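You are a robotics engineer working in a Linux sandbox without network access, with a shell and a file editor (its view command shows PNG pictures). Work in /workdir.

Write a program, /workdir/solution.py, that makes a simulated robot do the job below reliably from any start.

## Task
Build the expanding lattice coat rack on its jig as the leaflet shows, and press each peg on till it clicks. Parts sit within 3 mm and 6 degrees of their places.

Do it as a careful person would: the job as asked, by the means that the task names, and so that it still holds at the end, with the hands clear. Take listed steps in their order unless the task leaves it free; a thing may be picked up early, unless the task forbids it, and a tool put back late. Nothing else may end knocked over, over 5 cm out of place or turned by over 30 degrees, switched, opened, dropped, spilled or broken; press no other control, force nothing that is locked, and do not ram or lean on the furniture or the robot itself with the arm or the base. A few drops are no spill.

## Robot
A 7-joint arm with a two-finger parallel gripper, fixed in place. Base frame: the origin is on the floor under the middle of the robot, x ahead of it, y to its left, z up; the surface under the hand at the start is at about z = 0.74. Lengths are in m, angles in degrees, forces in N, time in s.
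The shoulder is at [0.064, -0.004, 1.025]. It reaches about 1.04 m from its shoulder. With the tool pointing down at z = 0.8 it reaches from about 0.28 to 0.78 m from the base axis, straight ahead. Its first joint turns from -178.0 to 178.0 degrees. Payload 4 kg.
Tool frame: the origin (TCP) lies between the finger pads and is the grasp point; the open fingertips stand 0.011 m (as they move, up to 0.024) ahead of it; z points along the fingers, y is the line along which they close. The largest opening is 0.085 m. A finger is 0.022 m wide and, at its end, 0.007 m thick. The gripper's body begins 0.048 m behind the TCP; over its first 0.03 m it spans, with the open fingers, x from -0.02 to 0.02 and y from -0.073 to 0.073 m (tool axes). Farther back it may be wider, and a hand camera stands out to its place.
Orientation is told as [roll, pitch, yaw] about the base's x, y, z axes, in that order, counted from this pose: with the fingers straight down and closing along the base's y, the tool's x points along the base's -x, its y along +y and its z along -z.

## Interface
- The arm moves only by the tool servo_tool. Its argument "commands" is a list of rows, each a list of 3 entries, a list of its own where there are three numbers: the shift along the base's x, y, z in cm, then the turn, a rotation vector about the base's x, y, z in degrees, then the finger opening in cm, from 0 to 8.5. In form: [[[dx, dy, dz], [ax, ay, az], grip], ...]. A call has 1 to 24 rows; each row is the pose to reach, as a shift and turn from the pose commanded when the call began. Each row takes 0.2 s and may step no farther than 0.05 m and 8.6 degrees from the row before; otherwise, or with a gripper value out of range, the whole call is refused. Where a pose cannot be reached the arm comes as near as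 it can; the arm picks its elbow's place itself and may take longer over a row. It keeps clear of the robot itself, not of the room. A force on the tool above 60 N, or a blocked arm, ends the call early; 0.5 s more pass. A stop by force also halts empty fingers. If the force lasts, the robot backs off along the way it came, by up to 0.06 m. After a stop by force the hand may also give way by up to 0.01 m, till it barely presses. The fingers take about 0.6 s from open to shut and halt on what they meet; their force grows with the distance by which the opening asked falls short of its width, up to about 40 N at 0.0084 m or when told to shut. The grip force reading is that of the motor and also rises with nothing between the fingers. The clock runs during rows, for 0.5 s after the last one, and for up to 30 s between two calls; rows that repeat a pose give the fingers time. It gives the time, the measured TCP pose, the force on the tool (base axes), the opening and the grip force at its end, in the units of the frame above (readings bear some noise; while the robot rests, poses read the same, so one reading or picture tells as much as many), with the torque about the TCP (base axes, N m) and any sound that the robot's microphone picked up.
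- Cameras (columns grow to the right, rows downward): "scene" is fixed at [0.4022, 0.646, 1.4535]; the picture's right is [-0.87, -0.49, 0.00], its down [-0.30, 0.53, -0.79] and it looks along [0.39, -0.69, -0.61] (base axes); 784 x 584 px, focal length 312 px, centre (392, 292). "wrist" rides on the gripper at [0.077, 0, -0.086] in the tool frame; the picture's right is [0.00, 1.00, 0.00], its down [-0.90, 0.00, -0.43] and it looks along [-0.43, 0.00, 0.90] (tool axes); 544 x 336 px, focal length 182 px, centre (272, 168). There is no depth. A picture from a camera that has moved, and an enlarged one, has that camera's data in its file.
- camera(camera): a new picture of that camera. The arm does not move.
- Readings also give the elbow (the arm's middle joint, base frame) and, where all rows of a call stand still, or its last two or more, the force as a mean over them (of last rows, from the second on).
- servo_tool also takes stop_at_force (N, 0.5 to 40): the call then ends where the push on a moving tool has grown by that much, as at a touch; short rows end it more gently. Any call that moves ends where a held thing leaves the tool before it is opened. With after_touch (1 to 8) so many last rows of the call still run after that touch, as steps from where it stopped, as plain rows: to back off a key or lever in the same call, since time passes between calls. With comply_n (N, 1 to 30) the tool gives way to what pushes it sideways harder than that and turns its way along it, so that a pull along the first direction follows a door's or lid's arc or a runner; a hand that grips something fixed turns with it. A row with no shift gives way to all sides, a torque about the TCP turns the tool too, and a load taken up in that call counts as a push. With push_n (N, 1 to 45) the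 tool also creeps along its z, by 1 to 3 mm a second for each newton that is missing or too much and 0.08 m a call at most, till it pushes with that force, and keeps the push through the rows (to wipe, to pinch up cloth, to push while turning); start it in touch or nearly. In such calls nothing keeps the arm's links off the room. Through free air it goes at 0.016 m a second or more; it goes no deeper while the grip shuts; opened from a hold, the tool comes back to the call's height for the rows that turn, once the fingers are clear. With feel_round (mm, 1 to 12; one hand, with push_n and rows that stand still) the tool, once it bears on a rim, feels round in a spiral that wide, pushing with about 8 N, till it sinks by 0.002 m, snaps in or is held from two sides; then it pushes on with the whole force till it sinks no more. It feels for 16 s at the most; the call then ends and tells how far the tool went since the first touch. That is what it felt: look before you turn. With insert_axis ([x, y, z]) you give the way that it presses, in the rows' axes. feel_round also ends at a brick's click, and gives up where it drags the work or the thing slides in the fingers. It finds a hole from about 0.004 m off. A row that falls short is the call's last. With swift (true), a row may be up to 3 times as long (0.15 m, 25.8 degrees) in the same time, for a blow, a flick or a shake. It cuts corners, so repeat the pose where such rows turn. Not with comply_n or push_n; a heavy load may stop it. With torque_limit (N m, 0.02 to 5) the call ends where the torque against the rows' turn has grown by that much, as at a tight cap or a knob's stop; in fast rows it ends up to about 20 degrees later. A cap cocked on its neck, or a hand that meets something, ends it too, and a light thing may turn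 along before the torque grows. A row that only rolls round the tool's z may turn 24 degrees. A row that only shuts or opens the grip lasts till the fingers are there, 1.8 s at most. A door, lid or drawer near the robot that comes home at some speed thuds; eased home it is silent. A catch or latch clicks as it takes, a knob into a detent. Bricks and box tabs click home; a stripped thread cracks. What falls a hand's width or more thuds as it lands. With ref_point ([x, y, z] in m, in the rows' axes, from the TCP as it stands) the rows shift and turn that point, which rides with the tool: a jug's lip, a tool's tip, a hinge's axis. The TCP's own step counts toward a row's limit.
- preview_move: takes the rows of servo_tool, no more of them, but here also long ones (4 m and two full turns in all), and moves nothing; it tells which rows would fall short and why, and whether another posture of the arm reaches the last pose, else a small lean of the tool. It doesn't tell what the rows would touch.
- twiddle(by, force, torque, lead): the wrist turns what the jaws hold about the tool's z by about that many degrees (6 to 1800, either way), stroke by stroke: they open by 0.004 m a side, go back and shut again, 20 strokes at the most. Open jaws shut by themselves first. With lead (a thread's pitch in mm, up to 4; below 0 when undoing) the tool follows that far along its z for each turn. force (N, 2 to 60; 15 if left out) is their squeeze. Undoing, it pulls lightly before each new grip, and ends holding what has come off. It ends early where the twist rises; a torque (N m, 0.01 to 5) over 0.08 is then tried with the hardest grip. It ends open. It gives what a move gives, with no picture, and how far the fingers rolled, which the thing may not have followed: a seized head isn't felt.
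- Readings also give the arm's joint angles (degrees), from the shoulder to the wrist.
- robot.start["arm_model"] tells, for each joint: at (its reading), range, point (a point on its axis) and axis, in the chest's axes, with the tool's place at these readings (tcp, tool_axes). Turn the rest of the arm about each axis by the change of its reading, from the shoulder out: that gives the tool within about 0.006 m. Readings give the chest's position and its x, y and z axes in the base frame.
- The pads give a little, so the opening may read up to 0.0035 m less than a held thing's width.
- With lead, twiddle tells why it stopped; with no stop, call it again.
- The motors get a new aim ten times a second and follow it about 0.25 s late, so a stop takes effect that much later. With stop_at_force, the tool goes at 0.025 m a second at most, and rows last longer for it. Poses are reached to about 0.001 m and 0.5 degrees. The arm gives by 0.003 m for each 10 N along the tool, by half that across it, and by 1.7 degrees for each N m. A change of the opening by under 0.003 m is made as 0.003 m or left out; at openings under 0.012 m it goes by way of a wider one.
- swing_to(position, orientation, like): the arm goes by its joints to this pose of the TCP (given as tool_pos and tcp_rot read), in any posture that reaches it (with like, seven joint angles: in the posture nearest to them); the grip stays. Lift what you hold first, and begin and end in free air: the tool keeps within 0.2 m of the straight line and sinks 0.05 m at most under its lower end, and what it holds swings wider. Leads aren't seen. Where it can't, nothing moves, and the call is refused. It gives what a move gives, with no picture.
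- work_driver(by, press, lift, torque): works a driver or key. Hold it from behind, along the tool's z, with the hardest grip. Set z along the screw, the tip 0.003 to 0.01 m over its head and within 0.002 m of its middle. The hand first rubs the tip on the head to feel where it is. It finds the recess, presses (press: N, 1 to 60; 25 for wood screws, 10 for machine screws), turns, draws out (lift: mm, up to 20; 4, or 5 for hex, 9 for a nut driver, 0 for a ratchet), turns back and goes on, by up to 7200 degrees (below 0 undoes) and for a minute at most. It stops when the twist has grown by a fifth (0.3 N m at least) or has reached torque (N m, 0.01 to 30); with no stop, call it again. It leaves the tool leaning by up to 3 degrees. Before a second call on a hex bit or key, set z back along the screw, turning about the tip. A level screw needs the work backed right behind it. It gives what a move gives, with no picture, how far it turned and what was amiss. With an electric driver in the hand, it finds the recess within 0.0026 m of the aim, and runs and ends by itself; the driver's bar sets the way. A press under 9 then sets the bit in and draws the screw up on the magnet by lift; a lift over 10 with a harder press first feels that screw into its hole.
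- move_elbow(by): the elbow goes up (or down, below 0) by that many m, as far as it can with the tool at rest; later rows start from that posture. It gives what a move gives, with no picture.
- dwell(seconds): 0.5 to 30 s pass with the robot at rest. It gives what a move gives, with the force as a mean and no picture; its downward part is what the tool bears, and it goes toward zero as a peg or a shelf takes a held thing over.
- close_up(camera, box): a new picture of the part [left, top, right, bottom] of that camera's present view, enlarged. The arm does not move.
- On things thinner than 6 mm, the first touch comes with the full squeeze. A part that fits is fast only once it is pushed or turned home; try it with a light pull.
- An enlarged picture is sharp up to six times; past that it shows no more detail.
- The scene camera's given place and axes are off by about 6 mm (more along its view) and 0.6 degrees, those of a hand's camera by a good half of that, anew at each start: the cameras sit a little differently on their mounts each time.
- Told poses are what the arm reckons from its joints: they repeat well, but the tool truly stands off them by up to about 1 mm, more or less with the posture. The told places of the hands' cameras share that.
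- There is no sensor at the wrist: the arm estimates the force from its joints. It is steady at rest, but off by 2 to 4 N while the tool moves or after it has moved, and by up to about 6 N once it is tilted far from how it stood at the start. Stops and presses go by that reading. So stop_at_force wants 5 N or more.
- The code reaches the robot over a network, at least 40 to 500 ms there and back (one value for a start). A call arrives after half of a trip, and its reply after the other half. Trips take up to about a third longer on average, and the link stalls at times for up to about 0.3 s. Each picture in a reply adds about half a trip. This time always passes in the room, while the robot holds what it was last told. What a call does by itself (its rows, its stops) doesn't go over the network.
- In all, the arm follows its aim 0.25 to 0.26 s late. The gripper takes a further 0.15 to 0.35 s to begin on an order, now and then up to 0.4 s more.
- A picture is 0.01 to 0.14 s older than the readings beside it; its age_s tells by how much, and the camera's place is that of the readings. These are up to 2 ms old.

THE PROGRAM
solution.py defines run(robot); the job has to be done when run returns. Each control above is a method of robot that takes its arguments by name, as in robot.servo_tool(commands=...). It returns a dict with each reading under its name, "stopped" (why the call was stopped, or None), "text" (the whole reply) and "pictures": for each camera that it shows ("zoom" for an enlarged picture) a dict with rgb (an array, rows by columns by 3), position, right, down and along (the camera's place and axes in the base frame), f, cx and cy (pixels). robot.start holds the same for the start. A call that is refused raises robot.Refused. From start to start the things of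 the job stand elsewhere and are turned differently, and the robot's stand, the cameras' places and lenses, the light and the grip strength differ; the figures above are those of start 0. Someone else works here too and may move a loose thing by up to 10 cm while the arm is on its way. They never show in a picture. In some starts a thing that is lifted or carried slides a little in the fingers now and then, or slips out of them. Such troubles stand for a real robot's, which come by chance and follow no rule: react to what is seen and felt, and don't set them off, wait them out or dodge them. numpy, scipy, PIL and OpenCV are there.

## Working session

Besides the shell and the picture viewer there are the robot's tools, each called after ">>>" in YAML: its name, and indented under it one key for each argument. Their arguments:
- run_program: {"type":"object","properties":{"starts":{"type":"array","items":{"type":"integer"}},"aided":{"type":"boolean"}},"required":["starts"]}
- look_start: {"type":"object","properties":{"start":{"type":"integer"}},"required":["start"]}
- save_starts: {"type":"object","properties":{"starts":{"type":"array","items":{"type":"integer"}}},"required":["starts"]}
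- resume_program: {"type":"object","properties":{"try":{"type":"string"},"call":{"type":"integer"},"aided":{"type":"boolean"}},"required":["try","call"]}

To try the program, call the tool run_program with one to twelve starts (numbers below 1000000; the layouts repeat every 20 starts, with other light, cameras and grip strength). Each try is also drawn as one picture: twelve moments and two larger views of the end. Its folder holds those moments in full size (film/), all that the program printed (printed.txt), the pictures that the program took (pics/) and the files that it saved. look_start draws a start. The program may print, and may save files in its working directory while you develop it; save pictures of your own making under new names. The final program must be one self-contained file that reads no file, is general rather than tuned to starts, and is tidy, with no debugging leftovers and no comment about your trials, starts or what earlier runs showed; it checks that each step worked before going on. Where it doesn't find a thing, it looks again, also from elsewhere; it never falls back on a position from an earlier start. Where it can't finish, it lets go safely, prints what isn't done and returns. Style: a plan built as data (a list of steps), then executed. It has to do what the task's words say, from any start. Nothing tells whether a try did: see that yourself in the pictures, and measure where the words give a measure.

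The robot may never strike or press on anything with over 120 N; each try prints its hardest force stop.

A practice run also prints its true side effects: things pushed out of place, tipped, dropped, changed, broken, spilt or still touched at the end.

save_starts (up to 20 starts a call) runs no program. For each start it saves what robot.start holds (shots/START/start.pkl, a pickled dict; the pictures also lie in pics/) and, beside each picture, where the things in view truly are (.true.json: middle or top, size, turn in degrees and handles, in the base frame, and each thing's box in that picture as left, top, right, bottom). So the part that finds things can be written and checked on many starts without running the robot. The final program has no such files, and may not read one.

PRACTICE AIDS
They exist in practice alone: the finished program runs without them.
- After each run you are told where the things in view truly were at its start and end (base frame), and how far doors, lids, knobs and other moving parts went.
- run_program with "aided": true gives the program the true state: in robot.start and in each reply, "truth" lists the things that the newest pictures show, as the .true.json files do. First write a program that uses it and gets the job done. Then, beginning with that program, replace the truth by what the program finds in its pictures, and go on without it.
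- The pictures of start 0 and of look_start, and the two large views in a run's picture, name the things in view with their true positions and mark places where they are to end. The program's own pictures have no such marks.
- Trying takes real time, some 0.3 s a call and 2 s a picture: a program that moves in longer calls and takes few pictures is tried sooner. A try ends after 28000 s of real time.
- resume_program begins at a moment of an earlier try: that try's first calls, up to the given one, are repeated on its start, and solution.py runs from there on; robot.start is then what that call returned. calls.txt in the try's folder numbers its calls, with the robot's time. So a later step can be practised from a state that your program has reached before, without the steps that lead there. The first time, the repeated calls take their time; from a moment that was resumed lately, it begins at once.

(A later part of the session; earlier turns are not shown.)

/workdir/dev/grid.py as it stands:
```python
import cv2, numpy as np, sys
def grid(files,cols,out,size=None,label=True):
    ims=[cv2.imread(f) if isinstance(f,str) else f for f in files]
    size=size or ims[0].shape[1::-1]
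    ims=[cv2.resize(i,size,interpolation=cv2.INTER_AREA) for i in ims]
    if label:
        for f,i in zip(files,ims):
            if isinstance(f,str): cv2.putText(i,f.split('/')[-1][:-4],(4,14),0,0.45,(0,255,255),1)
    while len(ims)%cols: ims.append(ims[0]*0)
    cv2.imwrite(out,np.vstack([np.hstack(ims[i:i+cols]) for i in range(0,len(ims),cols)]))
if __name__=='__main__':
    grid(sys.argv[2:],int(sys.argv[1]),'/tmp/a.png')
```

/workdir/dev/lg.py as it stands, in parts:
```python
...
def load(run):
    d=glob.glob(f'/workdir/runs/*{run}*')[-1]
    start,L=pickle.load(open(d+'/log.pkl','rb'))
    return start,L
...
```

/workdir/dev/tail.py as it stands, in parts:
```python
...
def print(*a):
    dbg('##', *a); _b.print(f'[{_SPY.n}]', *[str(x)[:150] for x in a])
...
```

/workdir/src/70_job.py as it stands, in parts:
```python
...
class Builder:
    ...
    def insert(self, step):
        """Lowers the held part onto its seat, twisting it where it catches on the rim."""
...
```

```bash
cd /workdir; python3 - <<'E'
import sys;sys.path.insert(0,'dev')
import lg
s,L=lg.load('014_start0')
print(s['text'])
for n,name,kw,q in L:
    if n in (93,95,96): print(n,kw,q['text'])
E
grep -v spotted runs/014_start0/dbg.txt | cut -c1-170 | head -50
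```

```text
time_s: 0.0
tool_pos: [0.334, 0.267, 0.985]
tcp_rot: [0.0, 0.0, 0.0]
force: [0.0, 0.0, 0.0]
wrist_torque: [0.0, 0.0, 0.0]
width: 0.0851
gripper_force: 0.1
joint angles: [42.5, 13.9, -2.0, 102.3, 0.5, 63.8, 135.4]
elbow: [0.1377, 0.064, 1.4331]
chest position: [0.0001, -0.0002, 1.0248]
chest axes: [[1.0, 0.0, 0.0], [0.0, 1.0, 0.0], [0.0, 0.0, 1.0]]
93 {'commands': [[[3.1190563784728287, 0.045089919101290454, -2.945380158573674], [0.05223459042071891, 2.5999551063052007, 0.05223459042071928], 1.8000000000000003], [[6.238112756945668, 0.09017983820257813, -5.890760317147348], [0.10446918084143779, 5.199910212610402, 0.10446918084143854], 1.8000000000000003], [[6.238112756945668, 0.09017983820257813, -5.890760317147348], [0.10446918084143779, 5.199910212610402, 0.10446918084143855], 1.8000000000000003], [[6.238112756945668, 0.09017983820257813, -5.890760317147348], [0.10446918084143779, 5.199910212610402, 0.10446918084143855], 1.8000000000000003]]} time_s: 176.3
tool_pos: [0.7049, 0.1917, 0.8271]
tcp_rot: [-0.1, 0.3, 179.8]
force: [1.1, 0.2, -0.6]
wrist_torque: [-0.12, 0.22, 0.16]
width: 0.0163
gripper_force: 0.1
joint angles: [175.5, -79.0, 95.7, 46.8, 78.2, 93.1, -42.3]
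elbow: [0.471, -0.0199, 1.111]
out of reach, approached as far as the arm can: row 2 (row 2: joint 1 at its end (1 is at the shoulder); short by 0.009 m and 1.0 degrees)
joints allow a turn about the tool's z of: [130.0, -210.0]
chest position: [0.0001, -0.0002, 1.0248]
chest axes: [[1.0, 0.0, 0.0], [0.0, 1.0, 0.0], [0.0, 0.0, 1.0]]
95 {'commands': [[[0.22270425231522006, 0.03672661273419198, -0.9288858124156141], [-0.03315869040762486, 0.10005805045177955, 0.06657923097216553], 1.8000000000000003], [[0.44540850463045123, 0.07345322546838395, -1.8577716248312393], [-0.06631738081524971, 0.20011610090355902, 0.13315846194433106], 1.8000000000000003], [[0.6681127569456713, 0.11017983820257593, -2.7866574372468533], [-0.09947607122287457, 0.3001741513553386, 0.19973769291649662], 1.8000000000000003]]} time_s: 177.5
tool_pos: [0.7074, 0.1903, 0.8176]
tcp_rot: [-0.1, 0.4, 179.3]
force: [-0.5, 2.1, -0.7]
wrist_torque: [-0.38, -0.08, 0.26]
width: 0.0163
gripper_force: 0.2
joint angles: [175.4, -79.7, 96.1, 46.7, 78.6, 92.3, -42.5]
elbow: [0.4733, -0.0209, 1.1059]
out of reach, approached as far as the arm can: row 2 (row 2: joint 1 at its end (1 is at the shoulder); short by 0.009 m and 0.0 degrees)
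joints allow a turn about the tool's z of: [130.0, -210.0]
chest position: [0.0001, -0.0002, 1.0248]
chest axes: [[1.0, 0.0, 0.0], [0.0, 1.0, 0.0], [0.0, 0.0, 1.0]]
96 {'commands': [[[0.0, 0.0, -0.40000000000000036], [0.0, 0.0, 0.0], 1.8000000000000003], [[0.0, 0.0, -0.8000000000000007], [0.0, 0.0, 0.0], 1.8000000000000003]], 'stop_at_force': 12} time_s: 178.5
tool_pos: [0.7075, 0.1906, 0.8092]
tcp_rot: [-0.1, 0.4, 179.3]
force: [1.0, 1.7, -1.1]
wrist_torque: [-0.26, 0.15, 0.18]
width: 0.0163
gripper_force: 0.1
joint angles: [175.2, -80.3, 96.3, 47.2, 78.8, 91.5, -42.8]
elbow: [0.4729, -0.022, 1.102]
joints allow a turn about the tool's z of: [130.0, -210.0]
chest position: [0.0001, -0.0002, 1.0248]
chest axes: [[1.0, 0.0, 0.0], [0.0, 1.0, 0.0], [0.0, 0.0, 1.0]]
[21 34s] jig [650.4 -25.3 755.4   0.1  -0.   -0. ] fix [-0.2 -0.9  1.3  0.  -0.2  0.1]
[23 38s] leaflet [838.3   5.2 740.4   0.    0.   11.5] 0.77
[51 124s] fit the pin at right 
[55 131s]   located pin [665.5 192.8 747.    0.1  -0.   -0. ] 0.69 0.95 0.95
[55 131s]   grasp [665.5 192.7 791.4 180.    0.    0. ] held [   0.    -0.    44.4 -179.9    0.     0. ] 18.0
[57 133s]   still [-0.1 -0.3  0.1  0.  -0.1 -0. ] 0.88
[60 137s]   gripped 8.0 [-0.2 -0.1 -0.1  0.  -0.1  0.4]
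[65 143s]   as held [ 0.4 -0.1  1.7 -0.   0.8 -0. ] 0.97
[65 143s]   in hand [ 0.4 -0.1  1.7 -0.   0.8 -0. ] 0.97 8.0
[65 143s]   mate [ 0.1 -0.3] 1.0
[67 146s]   down [ 0.2  0.5  1.2  0.1 -0.1  0. ] [0.9 0.7 1. ]
[70 149s]   in place fit the pin at right [ 0.8 -0.   2.2  0.1  0.3  0. ] 0.84 2.42 1.0
[70 149s] fit the pin at far right 
[74 154s]   located pin [619.4 192.7 747.5   0.1   0.    0. ] 0.6 0.95 0.68
[74 154s]   grasp [619.4 192.6 791.9 180.    0.    0. ] held [  -0.    -0.    44.4 -179.9   -0.     0. ] 18.0
[76 155s]   still [ 0.2 -0.1  0.1 -0.  -0.   0. ] 0.87
[79 159s]   gripped 8.0 [ 0.2 -0.3 -0.3  0.1  0.3 -0.1]
[83 164s]   as held [ 0.7 -0.   1.3 -0.1  0.5 -0. ] 0.97
[83 164s]   in hand [ 0.7 -0.   1.3 -0.1  0.5 -0. ] 0.97 8.0
[83 164s]   mate [ 0.4 -0.2] 1.0
[85 167s]   down [-0.2  0.4  0.7  0.1 -0.   0. ] [1.5 0.8 2.3]
[88 170s]   in place fit the pin at far right [0.5 0.1 1.8 0.1 0.6 0. ] 0.9 2.15 1.0
[88 170s] fit the pin at near right 
[92 174s]   located pin [711.6 192.8 746.9   0.1   0.    0. ] 0.67 0.95 0.98
[92 174s]   grasp [711.6 192.8 791.2 180.    0.    0. ] held [  -0.    -0.    44.4 -179.9   -0.     0. ] 18.0
[93 176s] !! out of reach, approached as far as the arm can: row 2 (row 2: joint 1 at its end (1 is at the shoulder); short by 0.009 m and 1.0 degrees)
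[94 176s]   still [-0.3 -0.2  0.1  0.  -0.  -0. ] 0.9
[95 178s] !! out of reach, approached as far as the arm can: row 2 (row 2: joint 1 at its end (1 is at the shoulder); short by 0.009 m and 0.0 degrees)
[97 180s]   gripped 0.0 [ -4.1   2.2 -18.3   0.1   0.4   0.7]
[98 181s] ## Trying to fit the pin at near right: the pin isn't properly between the fingers.
[98 181s] fit the pin at near right upset
[101 185s]   in place fit the pin at near right [ 0.5  0.4  2.2 -2.2  6.  -0.1] 0.32 5.89 0.04
[102 185s]   in place fit the pin at far right [ 0.   0.5  1.2 -0.1 -0.1  0. ] 1.0 1.38 0.7
[103 185s]   in place fit the pin at right [ 0.3  0.9  1.8 -0.2  0.1 -0. ] 0.91 2.17 1.0
[105 188s] fit the pin at near right 
[109 192s]   located pin [642.4 236.6 747.4   0.1   0.    0. ] 0.7 0.92 0.94
[109 192s]   grasp [642.5 236.6 791.8 180.    0.    0. ] held [  -0.    -0.    44.4 -179.9   -0.     0. ] 18.0
[111 194s]   still [-0.  -0.1  0.1 -0.  -0.   0. ] 0.89
[114 197s]   gripped 8.0 [ 0.3  0.4  0.1  0.2 -0.3 -0.1]
[118 203s]   as held [ 0.6 -0.7  1.4  0.2  0.6  0. ] 0.95
[118 203s]   in hand [ 0.6 -0.7  1.4  0.2  0.6  0. ] 0.95 8.0
[118 203s]   mate [ 0.  -0.5] 1.0
[120 206s]   down [ 0.5  0.2  1.2  0.  -0.2  0. ] [0.4 0.6 2.3]
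[123 209s]   in place fit the pin at near right [1.1 0.3 2.  0.1 0.3 0. ] 0.9 2.48 1.0
[123 209s] fit the pin at middle 
[127 213s]   located pin [711.6 192.4 747.    0.   -0.   -0. ] 0.69 0.95 0.97
[127 213s]   grasp [711.6 192.4 791.4 180.    0.    0. ] held [   0.    -0.    44.4 -180.     0.     0. ] 18.0
[128 214s] !! out of reach, approached as far as the arm can: row 2 (row 2: joint 1 at its end (1 is at the shoulder); short by 0.008 m and 1.0 degrees)
[129 214s]   still [-0.3  0.3  0.1  0.  -0.  -0. ] 0.89
[130 215s] !! out of reach, approached as far as the arm can: row 2 (row 2: joint 1 at its end (1 is at the shoulder); short by 0.01 m and 1.0 degrees)
```

```bash
cd /workdir; python3 - <<'E'
import sys;sys.path.insert(0,'dev')
import lg
s,L=lg.load('014_start0')
for n,name,kw,q in L:
    if 'tool_pos' in q and n<62: print(n,name,q['tool_pos'],q['tcp_rot'],q['joint angles'],q['elbow'])
s,L=lg.load('012_start3')
for n,name,kw,q in L[::12]:
    if 'tool_pos' in q: print(n,name,q['tool_pos'],q['joint angles'],q['elbow'])
E
```

```text
1 swing_to [0.5202, -0.0003, 0.9997] [0.0, 0.0, 179.9] [0.6, 22.8, 1.1, 86.4, -0.5, 70.7, 0.6] [0.2229, -0.004, 1.413]
2 servo_tool [0.5396, 0.0005, 1.012] [-0.2, 5.0, 180.0] [0.4, 21.4, 1.0, 86.5, -0.7, 67.2, 0.7] [0.214, -0.0038, 1.4171]
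4 servo_tool [0.6505, -0.0269, 0.8986] [0.1, 0.0, -180.0] [-1.9, 45.1, 1.8, 66.2, -1.3, 68.8, 3.6] [0.3581, -0.0149, 1.322]
6 servo_tool [0.6505, -0.0262, 0.86] [-0.1, 0.0, 135.3] [3.4, 47.5, 12.3, 69.5, -10.1, 64.0, -35.3] [0.371, 0.013, 1.308]
8 servo_tool [0.6508, -0.0258, 0.8595] [0.1, -0.1, 90.2] [8.6, 48.6, 23.1, 69.5, -18.9, 65.6, -74.6] [0.3739, 0.042, 1.3009]
10 servo_tool [0.6504, -0.0264, 0.8696] [20.1, 0.0, -180.0] [13.4, 48.7, 11.8, 68.8, 12.3, 65.5, -10.7] [0.3691, 0.0679, 1.3021]
12 servo_tool [0.6505, -0.0271, 0.8702] [-0.3, 20.1, 179.8] [-5.2, 36.0, -2.5, 94.8, 0.2, 29.3, 3.1] [0.3051, -0.0281, 1.365]
14 servo_tool [0.6501, -0.0262, 0.8687] [-19.7, 0.1, 179.9] [-18.8, 50.6, -13.2, 65.8, -10.0, 68.0, 14.0] [0.3651, -0.1099, 1.293]
16 servo_tool [0.6504, -0.0268, 0.8596] [-0.3, -0.1, -89.9] [-14.2, 50.2, -24.1, 68.1, 20.2, 66.0, 79.6] [0.3699, -0.0841, 1.296]
18 servo_tool [0.6503, -0.0273, 0.8603] [-0.2, -0.2, -134.8] [-9.2, 48.5, -13.3, 68.3, 11.0, 64.7, 40.7] [0.3691, -0.056, 1.3048]
20 servo_tool [0.6106, -0.0258, 0.8588] [0.1, -11.7, 179.9] [-3.3, 51.0, -1.7, 63.0, 1.9, 77.8, 1.4] [0.386, -0.0241, 1.2902]
22 servo_tool [0.6498, -0.0257, 0.9557] [0.1, 29.7, 179.9] [-6.4, 25.5, -4.2, 99.6, 0.8, 25.3, 2.4] [0.2387, -0.0261, 1.405]
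24 servo_tool [0.5906, 0.2555, 1.0016] [-0.2, 5.4, -179.7] [25.3, 37.0, -2.8, 62.5, 4.1, 75.7, -28.1] [0.291, 0.103, 1.361]
27 servo_tool [0.5905, -0.346, 1.0018] [0.0, 4.9, 179.9] [-34.3, 44.9, 0.7, 47.3, -3.3, 83.7, 34.9] [0.3019, -0.1718, 1.3232]
30 servo_tool [0.6688, -0.3443, 0.9882] [0.2, 14.9, 179.8] [-33.6, 48.9, -1.5, 43.8, -6.9, 74.7, 33.6] [0.3209, -0.1799, 1.302]
32 servo_tool [0.4701, -0.3458, 1.0016] [-0.2, 5.0, -179.8] [-42.5, 30.3, -0.3, 74.0, -3.6, 72.1, 43.4] [0.2131, -0.1481, 1.3881]
34 servo_tool [0.7304, -0.3457, 0.9675] [-0.1, 24.9, 179.8] [-34.2, 51.7, -4.1, 45.3, -11.1, 62.2, 35.4] [0.3299, -0.1899, 1.2861]
36 servo_tool [0.5904, -0.0251, 1.0017] [0.3, 5.0, 180.0] [-2.5, 28.5, 0.5, 77.1, -0.2, 69.4, 3.0] [0.2609, -0.014, 1.3939]
38 servo_tool [0.39, -0.0254, 1.0012] [0.3, 5.0, 180.0] [-4.6, 2.8, 0.1, 112.8, -0.2, 59.4, 4.8] [0.0801, -0.0069, 1.4451]
40 servo_tool [0.3909, 0.275, 1.0016] [-0.2, 5.2, -180.0] [28.7, 17.3, -17.4, 95.5, 9.6, 64.4, -49.1] [0.171, 0.0538, 1.4271]
42 servo_tool [0.3303, -0.3455, 1.002] [-0.3, 5.2, 180.0] [-37.2, 18.6, 24.5, 94.0, -13.3, 67.2, 65.3] [0.1651, -0.0872, 1.423]
44 servo_tool [0.7311, -0.0254, 1.0018] [-0.2, 5.2, -180.0] [1.7, 51.8, 15.4, 34.1, -13.0, 89.9, 6.9] [0.392, 0.0038, 1.284]
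46 servo_tool [0.7185, 0.2749, 0.9874] [-0.2, 14.9, -179.9] [31.3, 51.1, 19.3, 40.5, -10.2, 75.9, -19.3] [0.344, 0.1658, 1.2879]
48 servo_tool [0.2708, 0.1248, 1.0015] [-0.2, 5.2, -179.9] [51.2, -9.7, 14.6, 123.9, 6.1, 61.3, -39.3] [0.021, -0.0582, 1.4401]
50 servo_tool [0.2705, -0.1761, 1.0016] [-0.3, 5.1, -179.9] [46.3, -24.9, 66.9, 120.8, 22.8, 66.1, 10.8] [-0.0519, -0.1308, 1.409]
52 servo_tool [0.6026, 0.0982, 0.8804] [0.2, 4.7, -179.9] [161.8, -46.7, 131.1, 85.1, 40.5, 61.7, -38.9] [0.3532, -0.0801, 1.3169]
54 servo_tool [0.6019, 0.1929, 0.8803] [-0.1, 5.2, 180.0] [173.6, -48.7, 132.7, 79.9, 40.7, 63.7, -46.9] [0.3731, -0.0189, 1.306]
56 servo_tool [0.666, 0.1921, 0.8211] [0.0, -0.1, -179.9] [175.4, -65.8, 125.1, 59.4, 50.2, 76.0, -41.8] [0.4421, -0.0162, 1.2019]
58 servo_tool [0.6656, 0.1928, 0.8] [0.0, -0.1, -179.9] [175.3, -67.3, 125.7, 60.5, 51.2, 74.0, -42.6] [0.4462, -0.0161, 1.1922]
59 servo_tool [0.6653, 0.1927, 0.7917] [0.0, -0.1, -179.9] [175.3, -67.9, 125.9, 60.8, 51.6, 73.2, -42.9] [0.4481, -0.0159, 1.1881]
60 servo_tool [0.6653, 0.1928, 0.7915] [0.0, -0.1, 179.6] [175.3, -67.9, 125.9, 60.8, 51.6, 73.1, -43.4] [0.4481, -0.0159, 1.1881]
61 servo_tool [0.6659, 0.1932, 0.8038] [0.0, -0.1, 179.5] [175.4, -67.1, 125.4, 60.1, 51.1, 74.5, -43.0] [0.4461, -0.016, 1.193]
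1 swing_to [0.5198, -0.0006, 0.9997] [-1.0, 22.9, -1.5, 86.3, 1.0, 70.9, -0.5] [0.223, -0.008, 1.4121]
25 servo_tool [0.5899, -0.3457, 1.0013] [-34.6, 44.8, 0.0, 47.6, -2.8, 83.5, 35.2] [0.301, -0.1729, 1.323]
37 servo_tool [0.6653, 0.1935, 0.8123] [17.5, 56.5, 0.0, 58.9, -0.2, 64.4, -17.5] [0.396, 0.1, 1.257]
49 servo_tool [0.6519, -0.1611, 0.7985] [-16.1, 54.6, -1.4, 66.1, 1.1, 59.2, 14.6] [0.3879, -0.1, 1.2682]
73 servo_tool [0.7187, -0.0931, 0.8047] [-8.6, 61.9, -1.3, 48.3, 1.3, 69.9, 7.5] [0.426, -0.0612, 1.2232]
85 servo_tool [0.7108, 0.1933, 0.7989] [15.8, 64.7, -1.8, 43.2, 1.6, 72.2, -16.8] [0.4269, 0.098, 1.205]
109 servo_tool [0.649, -0.0249, 0.8138] [-4.9, 50.8, -4.8, 71.8, 4.6, 57.8, -0.5] [0.3842, -0.0331, 1.2911]
121 servo_tool [0.6882, 0.2371, 0.8225] [19.4, 61.9, -3.4, 45.1, 2.9, 73.0, -21.8] [0.4118, 0.1181, 1.2228]
133 servo_tool [0.7189, 0.0429, 0.8161] [2.3, 60.7, -3.5, 49.0, 3.0, 70.7, -5.1] [0.4271, 0.0091, 1.2308]
145 servo_tool [0.5323, 0.2376, 0.8815] [25.5, 35.8, -3.7, 88.5, 5.5, 51.6, -31.7] [0.284, 0.101, 1.3661]
157 servo_tool [0.5826, 0.043, 0.7991] [1.8, 45.2, -4.8, 87.8, 4.8, 47.8, -8.3] [0.358, 0.004, 1.322]
169 servo_tool [0.7325, 0.2384, 0.7932] [19.6, 66.6, -2.1, 40.2, 4.0, 68.3, -21.6] [0.426, 0.1241, 1.1919]
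193 servo_tool [0.6494, -0.0239, 0.8268] [-0.5, 49.4, 4.4, 71.8, -4.3, 58.9, -38.9] [0.3789, -0.0079, 1.2991]
217 servo_tool [0.6831, 0.0773, 0.7803] [9.2, 57.4, 5.1, 63.6, -5.4, 58.7, -48.6] [0.411, 0.051, 1.251]
241 servo_tool [0.6173, -0.1271, 0.7797] [-9.7, 51.2, 5.5, 78.1, -4.9, 51.0, -29.2] [0.3828, -0.061, 1.288]
253 servo_tool [0.6239, -0.3012, 0.7866] [-30.2, 59.1, -4.7, 58.5, 4.6, 62.4, 21.4] [0.3689, -0.1861, 1.2409]
265 servo_tool [0.6931, -0.4336, 0.8538] [-43.3, 64.0, -13.3, 39.2, -0.3, 61.5, 38.9] [0.3311, -0.2631, 1.21]
277 servo_tool [0.613, 0.0733, 0.8193] [-28.1, 46.4, -34.6, 104.2, -0.9, 16.4, 51.1] [0.3231, -0.1481, 1.3181]
313 servo_tool [0.6653, 0.3043, 0.819] [29.0, 63.2, 7.5, 42.7, -6.8, 74.5, -23.9] [0.3908, 0.1769, 1.2141]
325 servo_tool [0.6568, -0.1628, 0.7987] [-13.8, 55.7, 4.6, 63.7, -5.5, 61.2, 18.7] [0.3969, -0.0881, 1.2609]
349 servo_tool [0.445, -0.0205, 0.8419] [0.6, 27.0, 5.5, 115.2, -4.5, 37.8, 37.7] [0.2509, -0.0029, 1.4001]
361 servo_tool [0.4443, -0.0238, 0.8336] [20.3, 33.2, 35.6, 112.7, -27.1, 46.7, -58.7] [0.2811, 0.0751, 1.3751]
385 servo_tool [0.6496, -0.1606, 0.8789] [-10.6, 48.7, 10.1, 62.8, -7.9, 68.8, 19.8] [0.371, -0.064, 1.3011]
397 servo_tool [0.4489, 0.2208, 0.8297] [70.8, 56.1, 47.8, 85.6, -11.1, 69.3, -117.8] [0.1822, 0.3302, 1.256]
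409 servo_tool [0.6472, 0.3044, 0.8908] [32.3, 52.4, 10.2, 53.0, -6.3, 70.6, -24.4] [0.3451, 0.1741, 1.2799]
421 servo_tool [0.6504, -0.1611, 0.8379] [-13.3, 49.1, 6.5, 70.2, -8.6, 57.7, 21.6] [0.369, -0.0791, 1.2998]
433 servo_tool [0.4499, 0.101, 0.8361] [66.9, 50.5, 52.4, 102.6, -8.9, 54.5, -107.2] [0.196, 0.2989, 1.2881]
457 servo_tool [0.655, -0.1609, 0.779] [-17.1, 56.9, -3.2, 65.4, 2.5, 57.8, 13.8] [0.3951, -0.1081, 1.255]
469 servo_tool [0.3859, -0.105, 0.8855] [-11.9, 15.1, 9.5, 124.0, -7.4, 36.6, 27.0] [0.167, -0.028, 1.431]
481 servo_tool [0.6871, 0.3476, 0.8126] [29.8, 67.4, -0.6, 34.6, 3.1, 74.1, -30.6] [0.3998, 0.1879, 1.1862]
493 servo_tool [0.4474, 0.2169, 0.8356] [8.1, 36.5, -28.1, 104.2, 19.5, 43.3, 44.8] [0.306, 0.029, 1.365]
```

```bash
cd /workdir && wc -l src/*.py dev/*.py
```

```text
   83 src/10_geometry.py
  192 src/20_shapes.py
  254 src/30_vision.py
  168 src/40_finding.py
   96 src/50_arm.py
  107 src/60_grasps.py
  541 src/70_job.py
   73 dev/ba.py
   17 dev/build.py
    3 dev/ed.py
   51 dev/exp1.py
   23 dev/exp2.py
   34 dev/exp3.py
   29 dev/exp4.py
   12 dev/grid.py
   25 dev/lg.py
   26 dev/off.py
   64 dev/tail.py
 1798 total
```

```bash
cd /workdir && cat src/10_geometry.py src/20_shapes.py src/30_vision.py
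```

```text
"""Builds the expanding lattice coat rack on its jig: pins, lower slats, upper slats, pegs."""
from collections import Counter, namedtuple
from itertools import chain, combinations, product

import cv2
import numpy as np
from scipy.optimize import least_squares
from scipy.spatial import cKDTree
from scipy.spatial.transform import Rotation

MM = 0.001
DEG = np.pi / 180
EX, EY, EZ = np.eye(3)


# ---------------------------------------------------------------- poses (4 x 4 matrices)

def frame(position=(0, 0, 0), axes=np.eye(3)):
    pose = np.eye(4)
    pose[:3, :3], pose[:3, 3] = axes, position
    return pose


def spin(vector):
    """Rotation matrix of a rotation vector."""
    return cv2.Rodrigues(np.array(vector, float))[0]


def turn_between(a, b):
    """Rotation vector, in the base's axes, that takes pose a's axes to pose b's."""
    return Rotation.from_matrix(b[:3, :3] @ a[:3, :3].T).as_rotvec()


def nudged(pose, step):
    """The pose after a shift (step[:3]) and a turn (step[3:]) in its own axes."""
    return pose @ frame(step[:3], spin(step[3:]))


def shifted(pose, shift):
    return frame(pose[:3, 3] + shift, pose[:3, :3])


def at_height(pose, z):
    return shifted(pose, (z - pose[2, 3]) * EZ)


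def carry(pose, points):
    return np.asarray(points) @ pose[:3, :3].T + pose[:3, 3]


def inverse(pose):
    return frame(-pose[:3, :3].T @ pose[:3, 3], pose[:3, :3].T)


def unit(vectors):
    return vectors / np.maximum(np.linalg.norm(vectors, axis=-1, keepdims=True), 1e-12)


def span(vectors):
    return np.linalg.norm(vectors, axis=-1)


def heading(vector):
    return np.arctan2(vector[1], vector[0])


def compass(angles):
    return np.stack([np.cos(angles), np.sin(angles), np.zeros_like(angles)], -1)


def between(start, end, pace):
    """Poses on the straight way from start to end, at most pace and 7.5 degrees apart."""
    shift, turn = (end - start)[:3, 3], turn_between(start, end)
    count = int(np.ceil(max(span(shift) / pace, span(turn) / (7.5 * DEG), 1e-6)))
    return [frame(start[:3, 3] + share * shift, spin(share * turn) @ start[:3, :3])
            for share in np.arange(1, count + 1) / count]


def hand_pose(position, yaw=0.0, pitch=0.0, roll=0.0):
    """Fingers down with the camera on the side that yaw names; pitch leans the tips that way."""
    axes = spin(yaw * EZ) @ spin(roll * EX) @ spin(-pitch * EY) @ np.diag([1.0, -1.0, -1.0])
    return frame(position, axes)


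# ---------------------------------------------------------------- the kit's shapes
# outline(eye) gives points on the edges that an eye sees, and the edges' directions there;
# holds(points) tells which points lie inside. Both work in the part's own frame.

def unhidden(solid, points, eye, depth=45 * MM):
    """Which points an eye sees past a solid."""
    steps = np.linspace(1 * MM, depth, 30)[:, None, None]
    return ~solid.holds(points + steps * unit(eye - points)).any(0)


class Turned:
    """A turned part that stands on its origin; the profile lists (radius, height) in mm."""

    LAID = spin(90 * DEG * EY)

    def __init__(self, name, profile):
        self.name = self.material = name
        self.radii, self.heights = np.array(profile, float).T * MM
        self.length = self.heights[-1]
        self.centre = self.length / 2 * EZ
        self.half = np.array([self.radii.max(), self.radii.max(), self.length / 2])
        self.grain = 2.5 * MM

    def radius_at(self, heights):
        rising = self.heights + 1e-7 * np.arange(len(self.heights))
        return np.interp(heights, rising, self.radii, left=0, right=0)

    def holds(self, points):
        return span(points[..., :2]) < self.radius_at(points[..., 2]) - 0.15 * MM

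    def skin(self):
        """Points all over the part."""
        ring = compass(np.arange(0, 360, 20) * DEG)
        return np.vstack([self.radius_at(height) * ring + height * EZ
                          for height in np.linspace(0.5 * MM, self.length - 0.1 * MM, 20)])

    def outline(self, eye, gap=1.2 * MM):
        radii, heights = self.radii, self.heights
        normals = unit(np.stack([np.diff(heights), -np.diff(radii)], 1))
        away, bearing = span(eye[:2]), heading(eye)
        levels = normals[:, 0] * radii[:-1] - normals[:, 1] * (eye[2] - heights[:-1])
        points, tangents = [], []
        for k in range(len(normals)):
            if abs(levels[k]) < normals[k, 0] * away:
                rise, flare = heights[k + 1] - heights[k], radii[k + 1] - radii[k]
                count = max(1, round(np.hypot(rise, flare) / gap))
                part = (np.arange(count)[:, None] + 0.5) / count
                for side in (1, -1):
                    out = compass(bearing + side * np.arccos(levels[k] / (normals[k, 0] * away)))
                    line = flare * out + rise * EZ
                    points.append(radii[k] * out + heights[k] * EZ + part * line)
                    tangents.append(np.tile(unit(line), (count, 1)))
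            if k:
                angles = np.linspace(0, 2 * np.pi, round(2 * np.pi * radii[k] / gap), endpoint=False)
                below, above = (normals[j, 0] * away * np.cos(angles) > levels[j] for j in (k - 1, k))
                sharp = normals[k - 1] @ normals[k] < 0.6
                angles = bearing + angles[(below | above) if sharp else (below ^ above)]
                points.append(radii[k] * compass(angles) + heights[k] * EZ)
                tangents.append(compass(angles + np.pi / 2))
        points, tangents = np.vstack(points), np.vstack(tangents)
        seen = unhidden(self, points, eye)
        return points[seen], tangents[seen]


class Slat:
    """A slat about its middle, with x along it and z through its holes."""
    WIDTH, THICKNESS, BORE = 22 * MM, 10 * MM, 9 * MM
    LAID = np.eye(3)
    material, centre, grain = "slat", np.zeros(3), 5 * MM

    def __init__(self, name, length, holes):
        self.name, self.length = name, length * MM
        self.holes = np.outer(holes, EX) * MM
        self.half = np.array([self.length, self.WIDTH, self.THICKNESS]) / 2
        self.straight = (self.length - self.WIDTH) / 2

    def holds(self, points):
        beyond = np.maximum(np.abs(points[..., 0]) - self.straight, 0)
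        return ((np.hypot(beyond, points[..., 1]) < self.WIDTH / 2)
                & (np.abs(points[..., 2]) < self.THICKNESS / 2))

    def rim(self, gap):
        """Points round the slat at half its thickness, with their outward normals."""
        along = np.arange(-self.straight + gap / 2, self.straight, gap)
        bends = compass(np.linspace(-90, 90, 19)[1::2] * DEG)
        cores = np.vstack([np.outer(along, EX), np.tile(self.straight * EX, (len(bends), 1))])
        normals = np.vstack([np.tile(EY, (len(along), 1)), bends])
        points = cores + normals * self.WIDTH / 2
        return np.vstack([points, -points]), np.vstack([normals, -normals])

    def outline(self, eye, gap=4 * MM):
        face = np.copysign(self.THICKNESS / 2, eye[2]) * EZ
        rim, normals = self.rim(gap)
        flank = ((eye - rim) * normals).sum(1) > 0
        angles = np.linspace(0, 2 * np.pi, 20, endpoint=False)
        points = [rim + face, rim[flank] - face]
        points += [hole + face + self.BORE / 2 * compass(angles) for hole in self.holes]
        outward = [normals, normals[flank]] + [compass(angles)] * len(self.holes)
        return np.vstack(points), np.cross(EZ, np.vstack(outward))

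    def skin(self):
        """Points all over the slat."""
        rim = self.rim(3 * MM)[0]
        return np.vstack([rim * [1, across, 1] + up * self.THICKNESS / 2 * EZ
                          for across, up in product((1, 0.35), (-1, 0, 1))])


class Socket:
    """The rim of a socket in the jig."""
    RADIUS, DEPTH = 8.4 * MM, 5 * MM
    centre, half = np.zeros(3), np.array([RADIUS, RADIUS, 0])

    def outline(self, eye, gap=None):
        angles = np.linspace(0, 2 * np.pi, 32, endpoint=False)
        return self.RADIUS * compass(angles), compass(angles + np.pi / 2)


PIN = Turned("pin", [(0, 0), (7.1, 0), (7.9, 0.8), (7.9, 5), (4, 5), (4, 36.4), (2.55, 38.6), (0, 38.6)])
PEG = Turned("peg", [(0, 0), (9.85, 0), (9.85, 18.3), (5.95, 26.5), (5.95, 39.1), (11.35, 48.5), (11.35, 52.4),
                     (8.8, 54.8), (5, 56.4), (0, 57)])
LONG = Slat("long slat", 224, (-96, 0, 96))
SHORT = Slat("short slat", 128, (-48, 48))
SOCKET = Socket()

# The jig's sockets about its middle: x across it (near to far), y along it (right to left).
STEP = 96 * MM / np.sqrt(2)
LATTICE = {"far left": (1, 1), "far right": (1, -1), "left": (0, 2), "middle": (0, 0),
           "right": (0, -2), "near left": (-1, 1), "near right": (-1, -1)}
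SOCKETS = {name: np.array([x, y, 0]) * STEP for name, (x, y) in LATTICE.items()}
JIG_HALF = np.array([100 * MM, 168 * MM])
JIG_THICKNESS = 15 * MM
RAIL_HEIGHT, HOLDER_HEIGHT = 10 * MM, 12 * MM
LEAFLET_WIDTH, LEAFLET_SLANT, LEAFLET_LEAN = 436 * MM, 303 * MM, 28.5 * DEG

Part = namedtuple("Part", "shape pose")


def laid(shape, middle, yaw=0.0, pitch=0.0, roll=0.0):
    """The pose of a part whose length points along yaw, rises by pitch and is rolled about itself."""
    axes = spin(yaw * EZ) @ spin(-pitch * EY) @ spin(roll * EX) @ shape.LAID
    return frame(middle - axes @ shape.centre, axes)


def middle_of(part):
    return carry(part.pose, part.shape.centre)


def length_of(part):
    """The direction of a part's length; for a turned part, from its foot to its top."""
    return part.pose[:3, :3] @ part.shape.LAID[0]


def upright(part):
    return length_of(part)[2] > np.cos(12 * DEG)


def bounds(part, margin=3 * MM):
    """The corners of a box round a part."""
    corners = np.array(list(product((-1, 1), repeat=3)))
    return carry(part.pose, part.shape.centre + corners * (part.shape.half + margin))


# ---------------------------------------------------------------- the hand's shape and reach

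MOUNT = frame((0.0766, 0, -0.087), spin(-25.49 * DEG * EY) @ spin(90 * DEG * EZ))
SHOULDER = np.array([0.06, 0.0, 1.025])
WRIST_BACK, WRIST_REACH = 0.3095, 0.720
WIDE_OPEN = 85 * MM
PAD_HALF = 11 * MM


def tip_ahead(opening):
    """How far the fingertips stand ahead of the tool's origin."""
    link = 57 * MM
    return 23.4 * MM - link + np.sqrt(link ** 2 - (opening / 2 - 6 * MM) ** 2)


def hand_boxes(opening):
    """The fingers, their links and the palm as boxes (low and high corner) in the tool's frame."""
    inner, tip = opening / 2 / MM, tip_ahead(opening) / MM
    finger = np.array([[(-11, inner, tip - 38), (11, inner + 7.5, tip)],
                       [(-8, inner + 7, tip - 38), (8, inner + 15, tip - 8)],
                       [(-15, inner, -100), (15, inner + 35, tip - 33)],
                       [(-20, min(inner, 22), -100), (20, 73, tip - 50)]])
    mirrored = np.sort(finger * [1, -1, 1], axis=1)
    return np.concatenate([finger, mirrored, [[(-38, -38, -140), (38, 38, -66)]]]) * MM


def within_reach(pose, margin=0.0):
    return span(carry(pose, -WRIST_BACK * EZ) - SHOULDER) <= WRIST_REACH - margin


# ---------------------------------------------------------------- pictures and edge fitting

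def sample(image, pixels, method=cv2.INTER_LINEAR):
    """The image's values at a two-dimensional array of pixel positions."""
    grid = (pixels - 0.5).astype(np.float32)
    return cv2.remap(image, grid[..., 0], grid[..., 1], method, borderMode=cv2.BORDER_REPLICATE)


def edge_field(rgb, blur):
    """For each pixel, the doubled angle of the edge's normal as a vector; long where the edge is clear."""
    tones = np.log(np.maximum(rgb, 0) + 25)
    gx, gy = (cv2.Sobel(tones, -1, k, 1 - k) / 8 for k in (1, 0))
    xx, xy, yy = (cv2.GaussianBlur((a * b).sum(2), (0, 0), blur) for a, b in ((gx, gx), (gx, gy), (gy, gy)))
    return np.dstack([xx - yy, 2 * xy]) / (xx + yy + 0.04 ** 2)[..., None]


def doubled(normals):
    x, y = normals[..., 0], normals[..., 1]
    return np.stack([x * x - y * y, 2 * x * y], -1)


JIG_TINT = np.array([1.086, 1.0, 0.789])


def materials(rgb):
    """Masks of what each colour could be."""
    tones = np.log(rgb + 6)
    red, yellow = tones[..., 0] - tones[..., 1], tones[..., 1] - tones[..., 2]
    return {"table": red < -0.15,
            "slat": (red > 0.2) & (yellow < 0.45) & (yellow > 0.17),
            "wood": (red > 0) & (red < 0.22) & (yellow > 0.33),
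            "peg": (red > 0.07) & (yellow < 0.34) & (tones[..., 1] < 4.75),
            "pin": yellow > 0.58,
            "paper": (np.abs(red) < 0.08) & (np.abs(yellow - 0.06) < 0.09) & (tones[..., 1] > 4.6)}


def camera_pose(picture):
    axes = np.stack([picture[name] for name in ("right", "down", "along")], 1)
    return frame(picture["position"], Rotation.from_matrix(axes).as_matrix())


class View:
    """A picture of the wrist camera; fix is how the camera truly sits against its told place."""

    def __init__(self, picture, fix, gains, hand, opening):
        self.rgb = cv2.GaussianBlur(np.float32(picture["rgb"] * gains), (0, 0), 0.7)
        self.told, self.hand = camera_pose(picture), hand
        self.f, self.middle = picture["f"], np.array([picture["cx"], picture["cy"]])
        self.extent = np.array(self.rgb.shape[1::-1])
        self.opening = opening
        self.fields = {}
        self.place(fix)

    def place(self, fix):
        self.pose = self.told @ fix
        self.eye, self.axes = self.pose[:3, 3], self.pose[:3, :3]

    def depth(self, points):
        return np.maximum((points - self.eye) @ self.axes[:, 2], 1e-3)

    def project(self, points):
        across = (points - self.eye) @ self.axes[:, :2]
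        return self.middle + self.f * across / self.depth(points)[..., None]

    def at_level(self, pixels, z):
        """Where the pixels' rays meet the level z."""
        rays = (pixels - self.middle) / self.f @ self.axes[:, :2].T + self.axes[:, 2]
        return self.eye + rays * ((z - self.eye[2]) / np.minimum(rays[..., 2:], -0.05))

    def frames(self, points, margin=3):
        pixels = self.project(points)
        return ((pixels > margin) & (pixels < self.extent - margin)).all(-1)

    def sees(self, points):
        """Which points lie in the picture and not behind the hand."""
        local, eye = carry(inverse(self.hand), points), carry(inverse(self.hand), self.eye)
        rays = eye - local
        rays[np.abs(rays) < 1e-9] = 1e-9
        free = self.frames(points)
        for low, high in hand_boxes(self.opening - 2.5 * MM):
            a, b = (low - local) / rays, (high - local) / rays
            free &= np.maximum(np.minimum(a, b).max(-1), 0) >= np.maximum(a, b).min(-1)
        return free

    def edge_pixels(self, points, tangents):
        """The edge points' pixels, and the edges' normals in the picture."""
        pixels = self.project(points)
        along = unit(self.project(points + 1e-4 * tangents) - pixels)
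        return pixels, along[..., ::-1] * [1, -1]

    def seek_edges(self, pixels, normals, reach):
        """The distance along each normal to the nearest clear edge, and that edge's contrast."""
        steps = np.arange(-reach - 1.5, reach + 1.51, 0.5)
        line = pixels[:, None] + steps[:, None] * normals[:, None]
        aside = (normals[:, ::-1] * [1, -1])[:, None]
        profile = sum(sample(self.rgb, line + k * aside, cv2.INTER_CUBIC) for k in (-1, 0, 1)) / 3
        change = profile[:, 3:] - profile[:, :-3]
        slope = span(change)
        contrast = span(change / ((profile[:, 3:] + profile[:, :-3]) / 2 + 25))[:, 1:-1]
        before, here, after = slope[:, :-2], slope[:, 1:-1], slope[:, 2:]
        places = steps[1:-4] + 0.75
        merit = (np.sqrt(contrast) * np.exp(-0.5 * (places / reach) ** 2)
                 * ((here >= before) & (here > after)))
        best = np.arange(len(pixels)), merit.argmax(1)
        bend = np.minimum(before[best] - 2 * here[best] + after[best], -1e-6)
        offsets = places[best[1]] + 0.25 * np.clip((before[best] - after[best]) / bend, -1, 1)
        return offsets, contrast[best] * (merit[best] > 0)

    def edge_agreement(self, points, tangents, blur):
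        """From -1 to 1: how far the picture has edges at these points that run as the tangents do."""
        if blur not in self.fields:
            self.fields[blur] = edge_field(self.rgb, blur * self.f / self.depth(points).mean())
        pixels, normals = self.edge_pixels(points, tangents)
        cell = np.clip(pixels.astype(int), 0, self.extent - 1)
        return (self.fields[blur][cell[..., 1], cell[..., 0]] * doubled(normals)).sum(-1)


Fit = namedtuple("Fit", "pose support")
CLEAR_EDGE = 0.06


def visible(view, points, others):
    """Which points a view shows past the hand and past some parts."""
    seen = view.sees(points)
    for other in others:
        back = inverse(other.pose)
        seen &= unhidden(other.shape, carry(back, points), carry(back, view.eye), 70 * MM)
    return seen


def visible_outline(view, shape, pose, others=(), floor=-np.inf, **spacing):
    """The edge points of a shape, and their directions, that a view shows (base frame)."""
    points, tangents = shape.outline(carry(inverse(pose), view.eye), **spacing)
    points, tangents = carry(pose, points), tangents @ pose[:3, :3].T
    seen = visible(view, points, others) & (points[:, 2] > floor)
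    return points[seen], tangents[seen]


def tinted(view, part, others=()):
    """The share of a part that has its material's colour in a view."""
    points = carry(part.pose, part.shape.skin() * [0.7, 0.7, 1])
    points = points[visible(view, points, others)]
    if not len(points):
        return 0.0
    return materials(sample(view.rgb, view.project(points)[None]))[part.shape.material].mean()


def fit(views, shape, guess, slack, reach=2 * MM, others=(), floor=-np.inf):
    """Draws a shape onto the edges in the views.

    slack tells how far it may stray from the guess along and about its own axes (mm, degrees).
    The support is the share of its visible outline that lies on edges in the end.
    """
    stiffness = 1 / (np.array(slack) * np.repeat([MM, DEG], 3)) ** 2
    pose, support = guess, 0.0
    for distance in np.geomspace(reach, 0.4 * MM, 6):
        rows, offsets, clear, grains = [], [], [], []
        for view in views:
            points, tangents = visible_outline(view, shape, pose, others, floor)
            if len(points) < 6:
                continue
            pixels, normals = view.edge_pixels(points, tangents)
            scale = view.f / view.depth(points).mean()
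            offset, contrast = view.seek_edges(pixels, normals, max(2.0, np.ceil(distance * scale)))
            own = carry(inverse(pose), points)
            moves = [view.project(carry(nudged(pose, step), own)) - pixels for step in 1e-5 * np.eye(6)]
            grain = max(0.8, 0.15 * MM * scale)
            rows.append(np.stack([(move * normals).sum(1) for move in moves], 1) / 1e-5 / grain)
            offsets.append(offset / grain)
            clear.append(contrast > CLEAR_EDGE)
            grains.append(np.full(len(points), max(0.5, 0.4 * distance * scale / grain)))
        if not rows:
            return Fit(guess, 0.0)
        rows, offsets, clear, grains = map(np.concatenate, (rows, offsets, clear, grains))
        strayed = np.r_[pose[:3, 3] - guess[:3, 3], turn_between(guess, pose)].reshape(2, 3)
        strayed = (strayed @ pose[:3, :3]).ravel()
        step = np.zeros(6)
        for _ in range(6):
            weighted = rows.T * clear / (1 + ((offsets - rows @ step) / grains) ** 2)
            step = np.linalg.solve(weighted @ rows + np.diag(stiffness),
                                   weighted @ offsets - stiffness * strayed)
        pose = nudged(pose, step)
        support = np.mean(clear & (np.abs(offsets - rows @ step) < 1.5))
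    return Fit(pose, support)


def rate(views, shape, poses, blur, others=(), floor=-np.inf):
    """A rough measure of how well each of some similar poses of a shape suits the views."""
    total, count = np.zeros(len(poses)), np.full(len(poses), 10.0)
    usual = poses[len(poses) // 2]
    onto = poses @ inverse(usual)
    turned = onto[:, :3, :3].transpose(0, 2, 1)
    for view in views:
        points, tangents = visible_outline(view, shape, usual, others, floor, gap=shape.grain)
        if len(points):
            total += view.edge_agreement(points @ turned + onto[:, None, :3, 3], tangents @ turned, blur).sum(1)
            count += len(points)
    return total / count


def around(pose, pivot, *ranges):
    """A grid of poses about one; each range (limit, step) is in mm or degrees of the pivot's axes."""
    axes = [np.arange(-limit, limit + step / 2, step) for limit, step in (r or (0, 1) for r in ranges)]
    axes += [np.zeros(1)] * (6 - len(axes))
    steps = np.stack(np.meshgrid(*axes, indexing="ij"), -1).reshape(-1, 6)
    moves = np.tile(np.eye(4), (len(steps), 1, 1))
    moves[:, :3, :3] = Rotation.from_rotvec(steps[:, 3:] * DEG).as_matrix()
    moves[:, :3, 3] = steps[:, :3] * MM
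    return pivot @ moves @ inverse(pivot) @ pose


class Plan:
    """A view redrawn from straight above, as if all lay at the level z."""

    def __init__(self, view, z, cell=1 * MM, limit=0.45):
        corners = view.at_level(view.extent * np.array([[0, 0], [0, 1], [1, 0], [1, 1]]), z)[:, :2]
        self.low = np.maximum(corners.min(0), view.eye[:2] - limit)
        high = np.minimum(corners.max(0), view.eye[:2] + limit)
        self.cell, self.z = cell, z
        self.points = self.spot(np.moveaxis(np.indices(((high - self.low) / cell).astype(int)), 0, -1))
        self.rgb = sample(view.rgb, view.project(self.points))
        coarse = view.sees(self.points[::4, ::4]).astype(np.uint8)
        coarse = cv2.erode(coarse, np.ones((3, 3)))
        self.valid = np.kron(coarse, np.ones((4, 4), bool))[:self.rgb.shape[0], :self.rgb.shape[1]] > 0
        self.view = view

    def spot(self, index):
        """The place of a (row, column)."""
        flat = self.low + np.asarray(index) * self.cell
        return np.concatenate([flat, np.full_like(flat[..., :1], self.z)], -1)

    def disc(self, outer, inner=-1.0):
        """A filter that averages over a disc or a ring."""
        half = int(outer / self.cell)
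        radius = np.hypot(*np.mgrid[-half:half + 1, -half:half + 1]) * self.cell
        mask = ((radius <= outer) & (radius > inner)).astype(np.float32)
        return mask / mask.sum()

    def peaks(self, score, least, apart, most=40):
        """The rows and columns of the score's highest local peaks."""
        size = 2 * int(apart / self.cell) + 1
        tops = np.argwhere((score >= cv2.dilate(score, np.ones((size, size)))) & (score > least) & self.valid)
        return tops[np.argsort(-score[tuple(tops.T)])[:most]]

    def covered(self, parts, margin):
        """A mask of the cells that these parts hide from the view."""
        mask = np.zeros(self.valid.shape, np.uint8)
        for part in parts:
            shadow = self.view.at_level(self.view.project(carry(part.pose, part.shape.skin())), self.z)
            cells = np.round((shadow[:, :2] - self.low) / self.cell).astype(np.int32)
            cv2.fillConvexPoly(mask, cv2.convexHull(cells[:, ::-1].copy()), 1)
        return cv2.dilate(mask, (self.disc(margin) > 0).astype(np.uint8)) > 0
```

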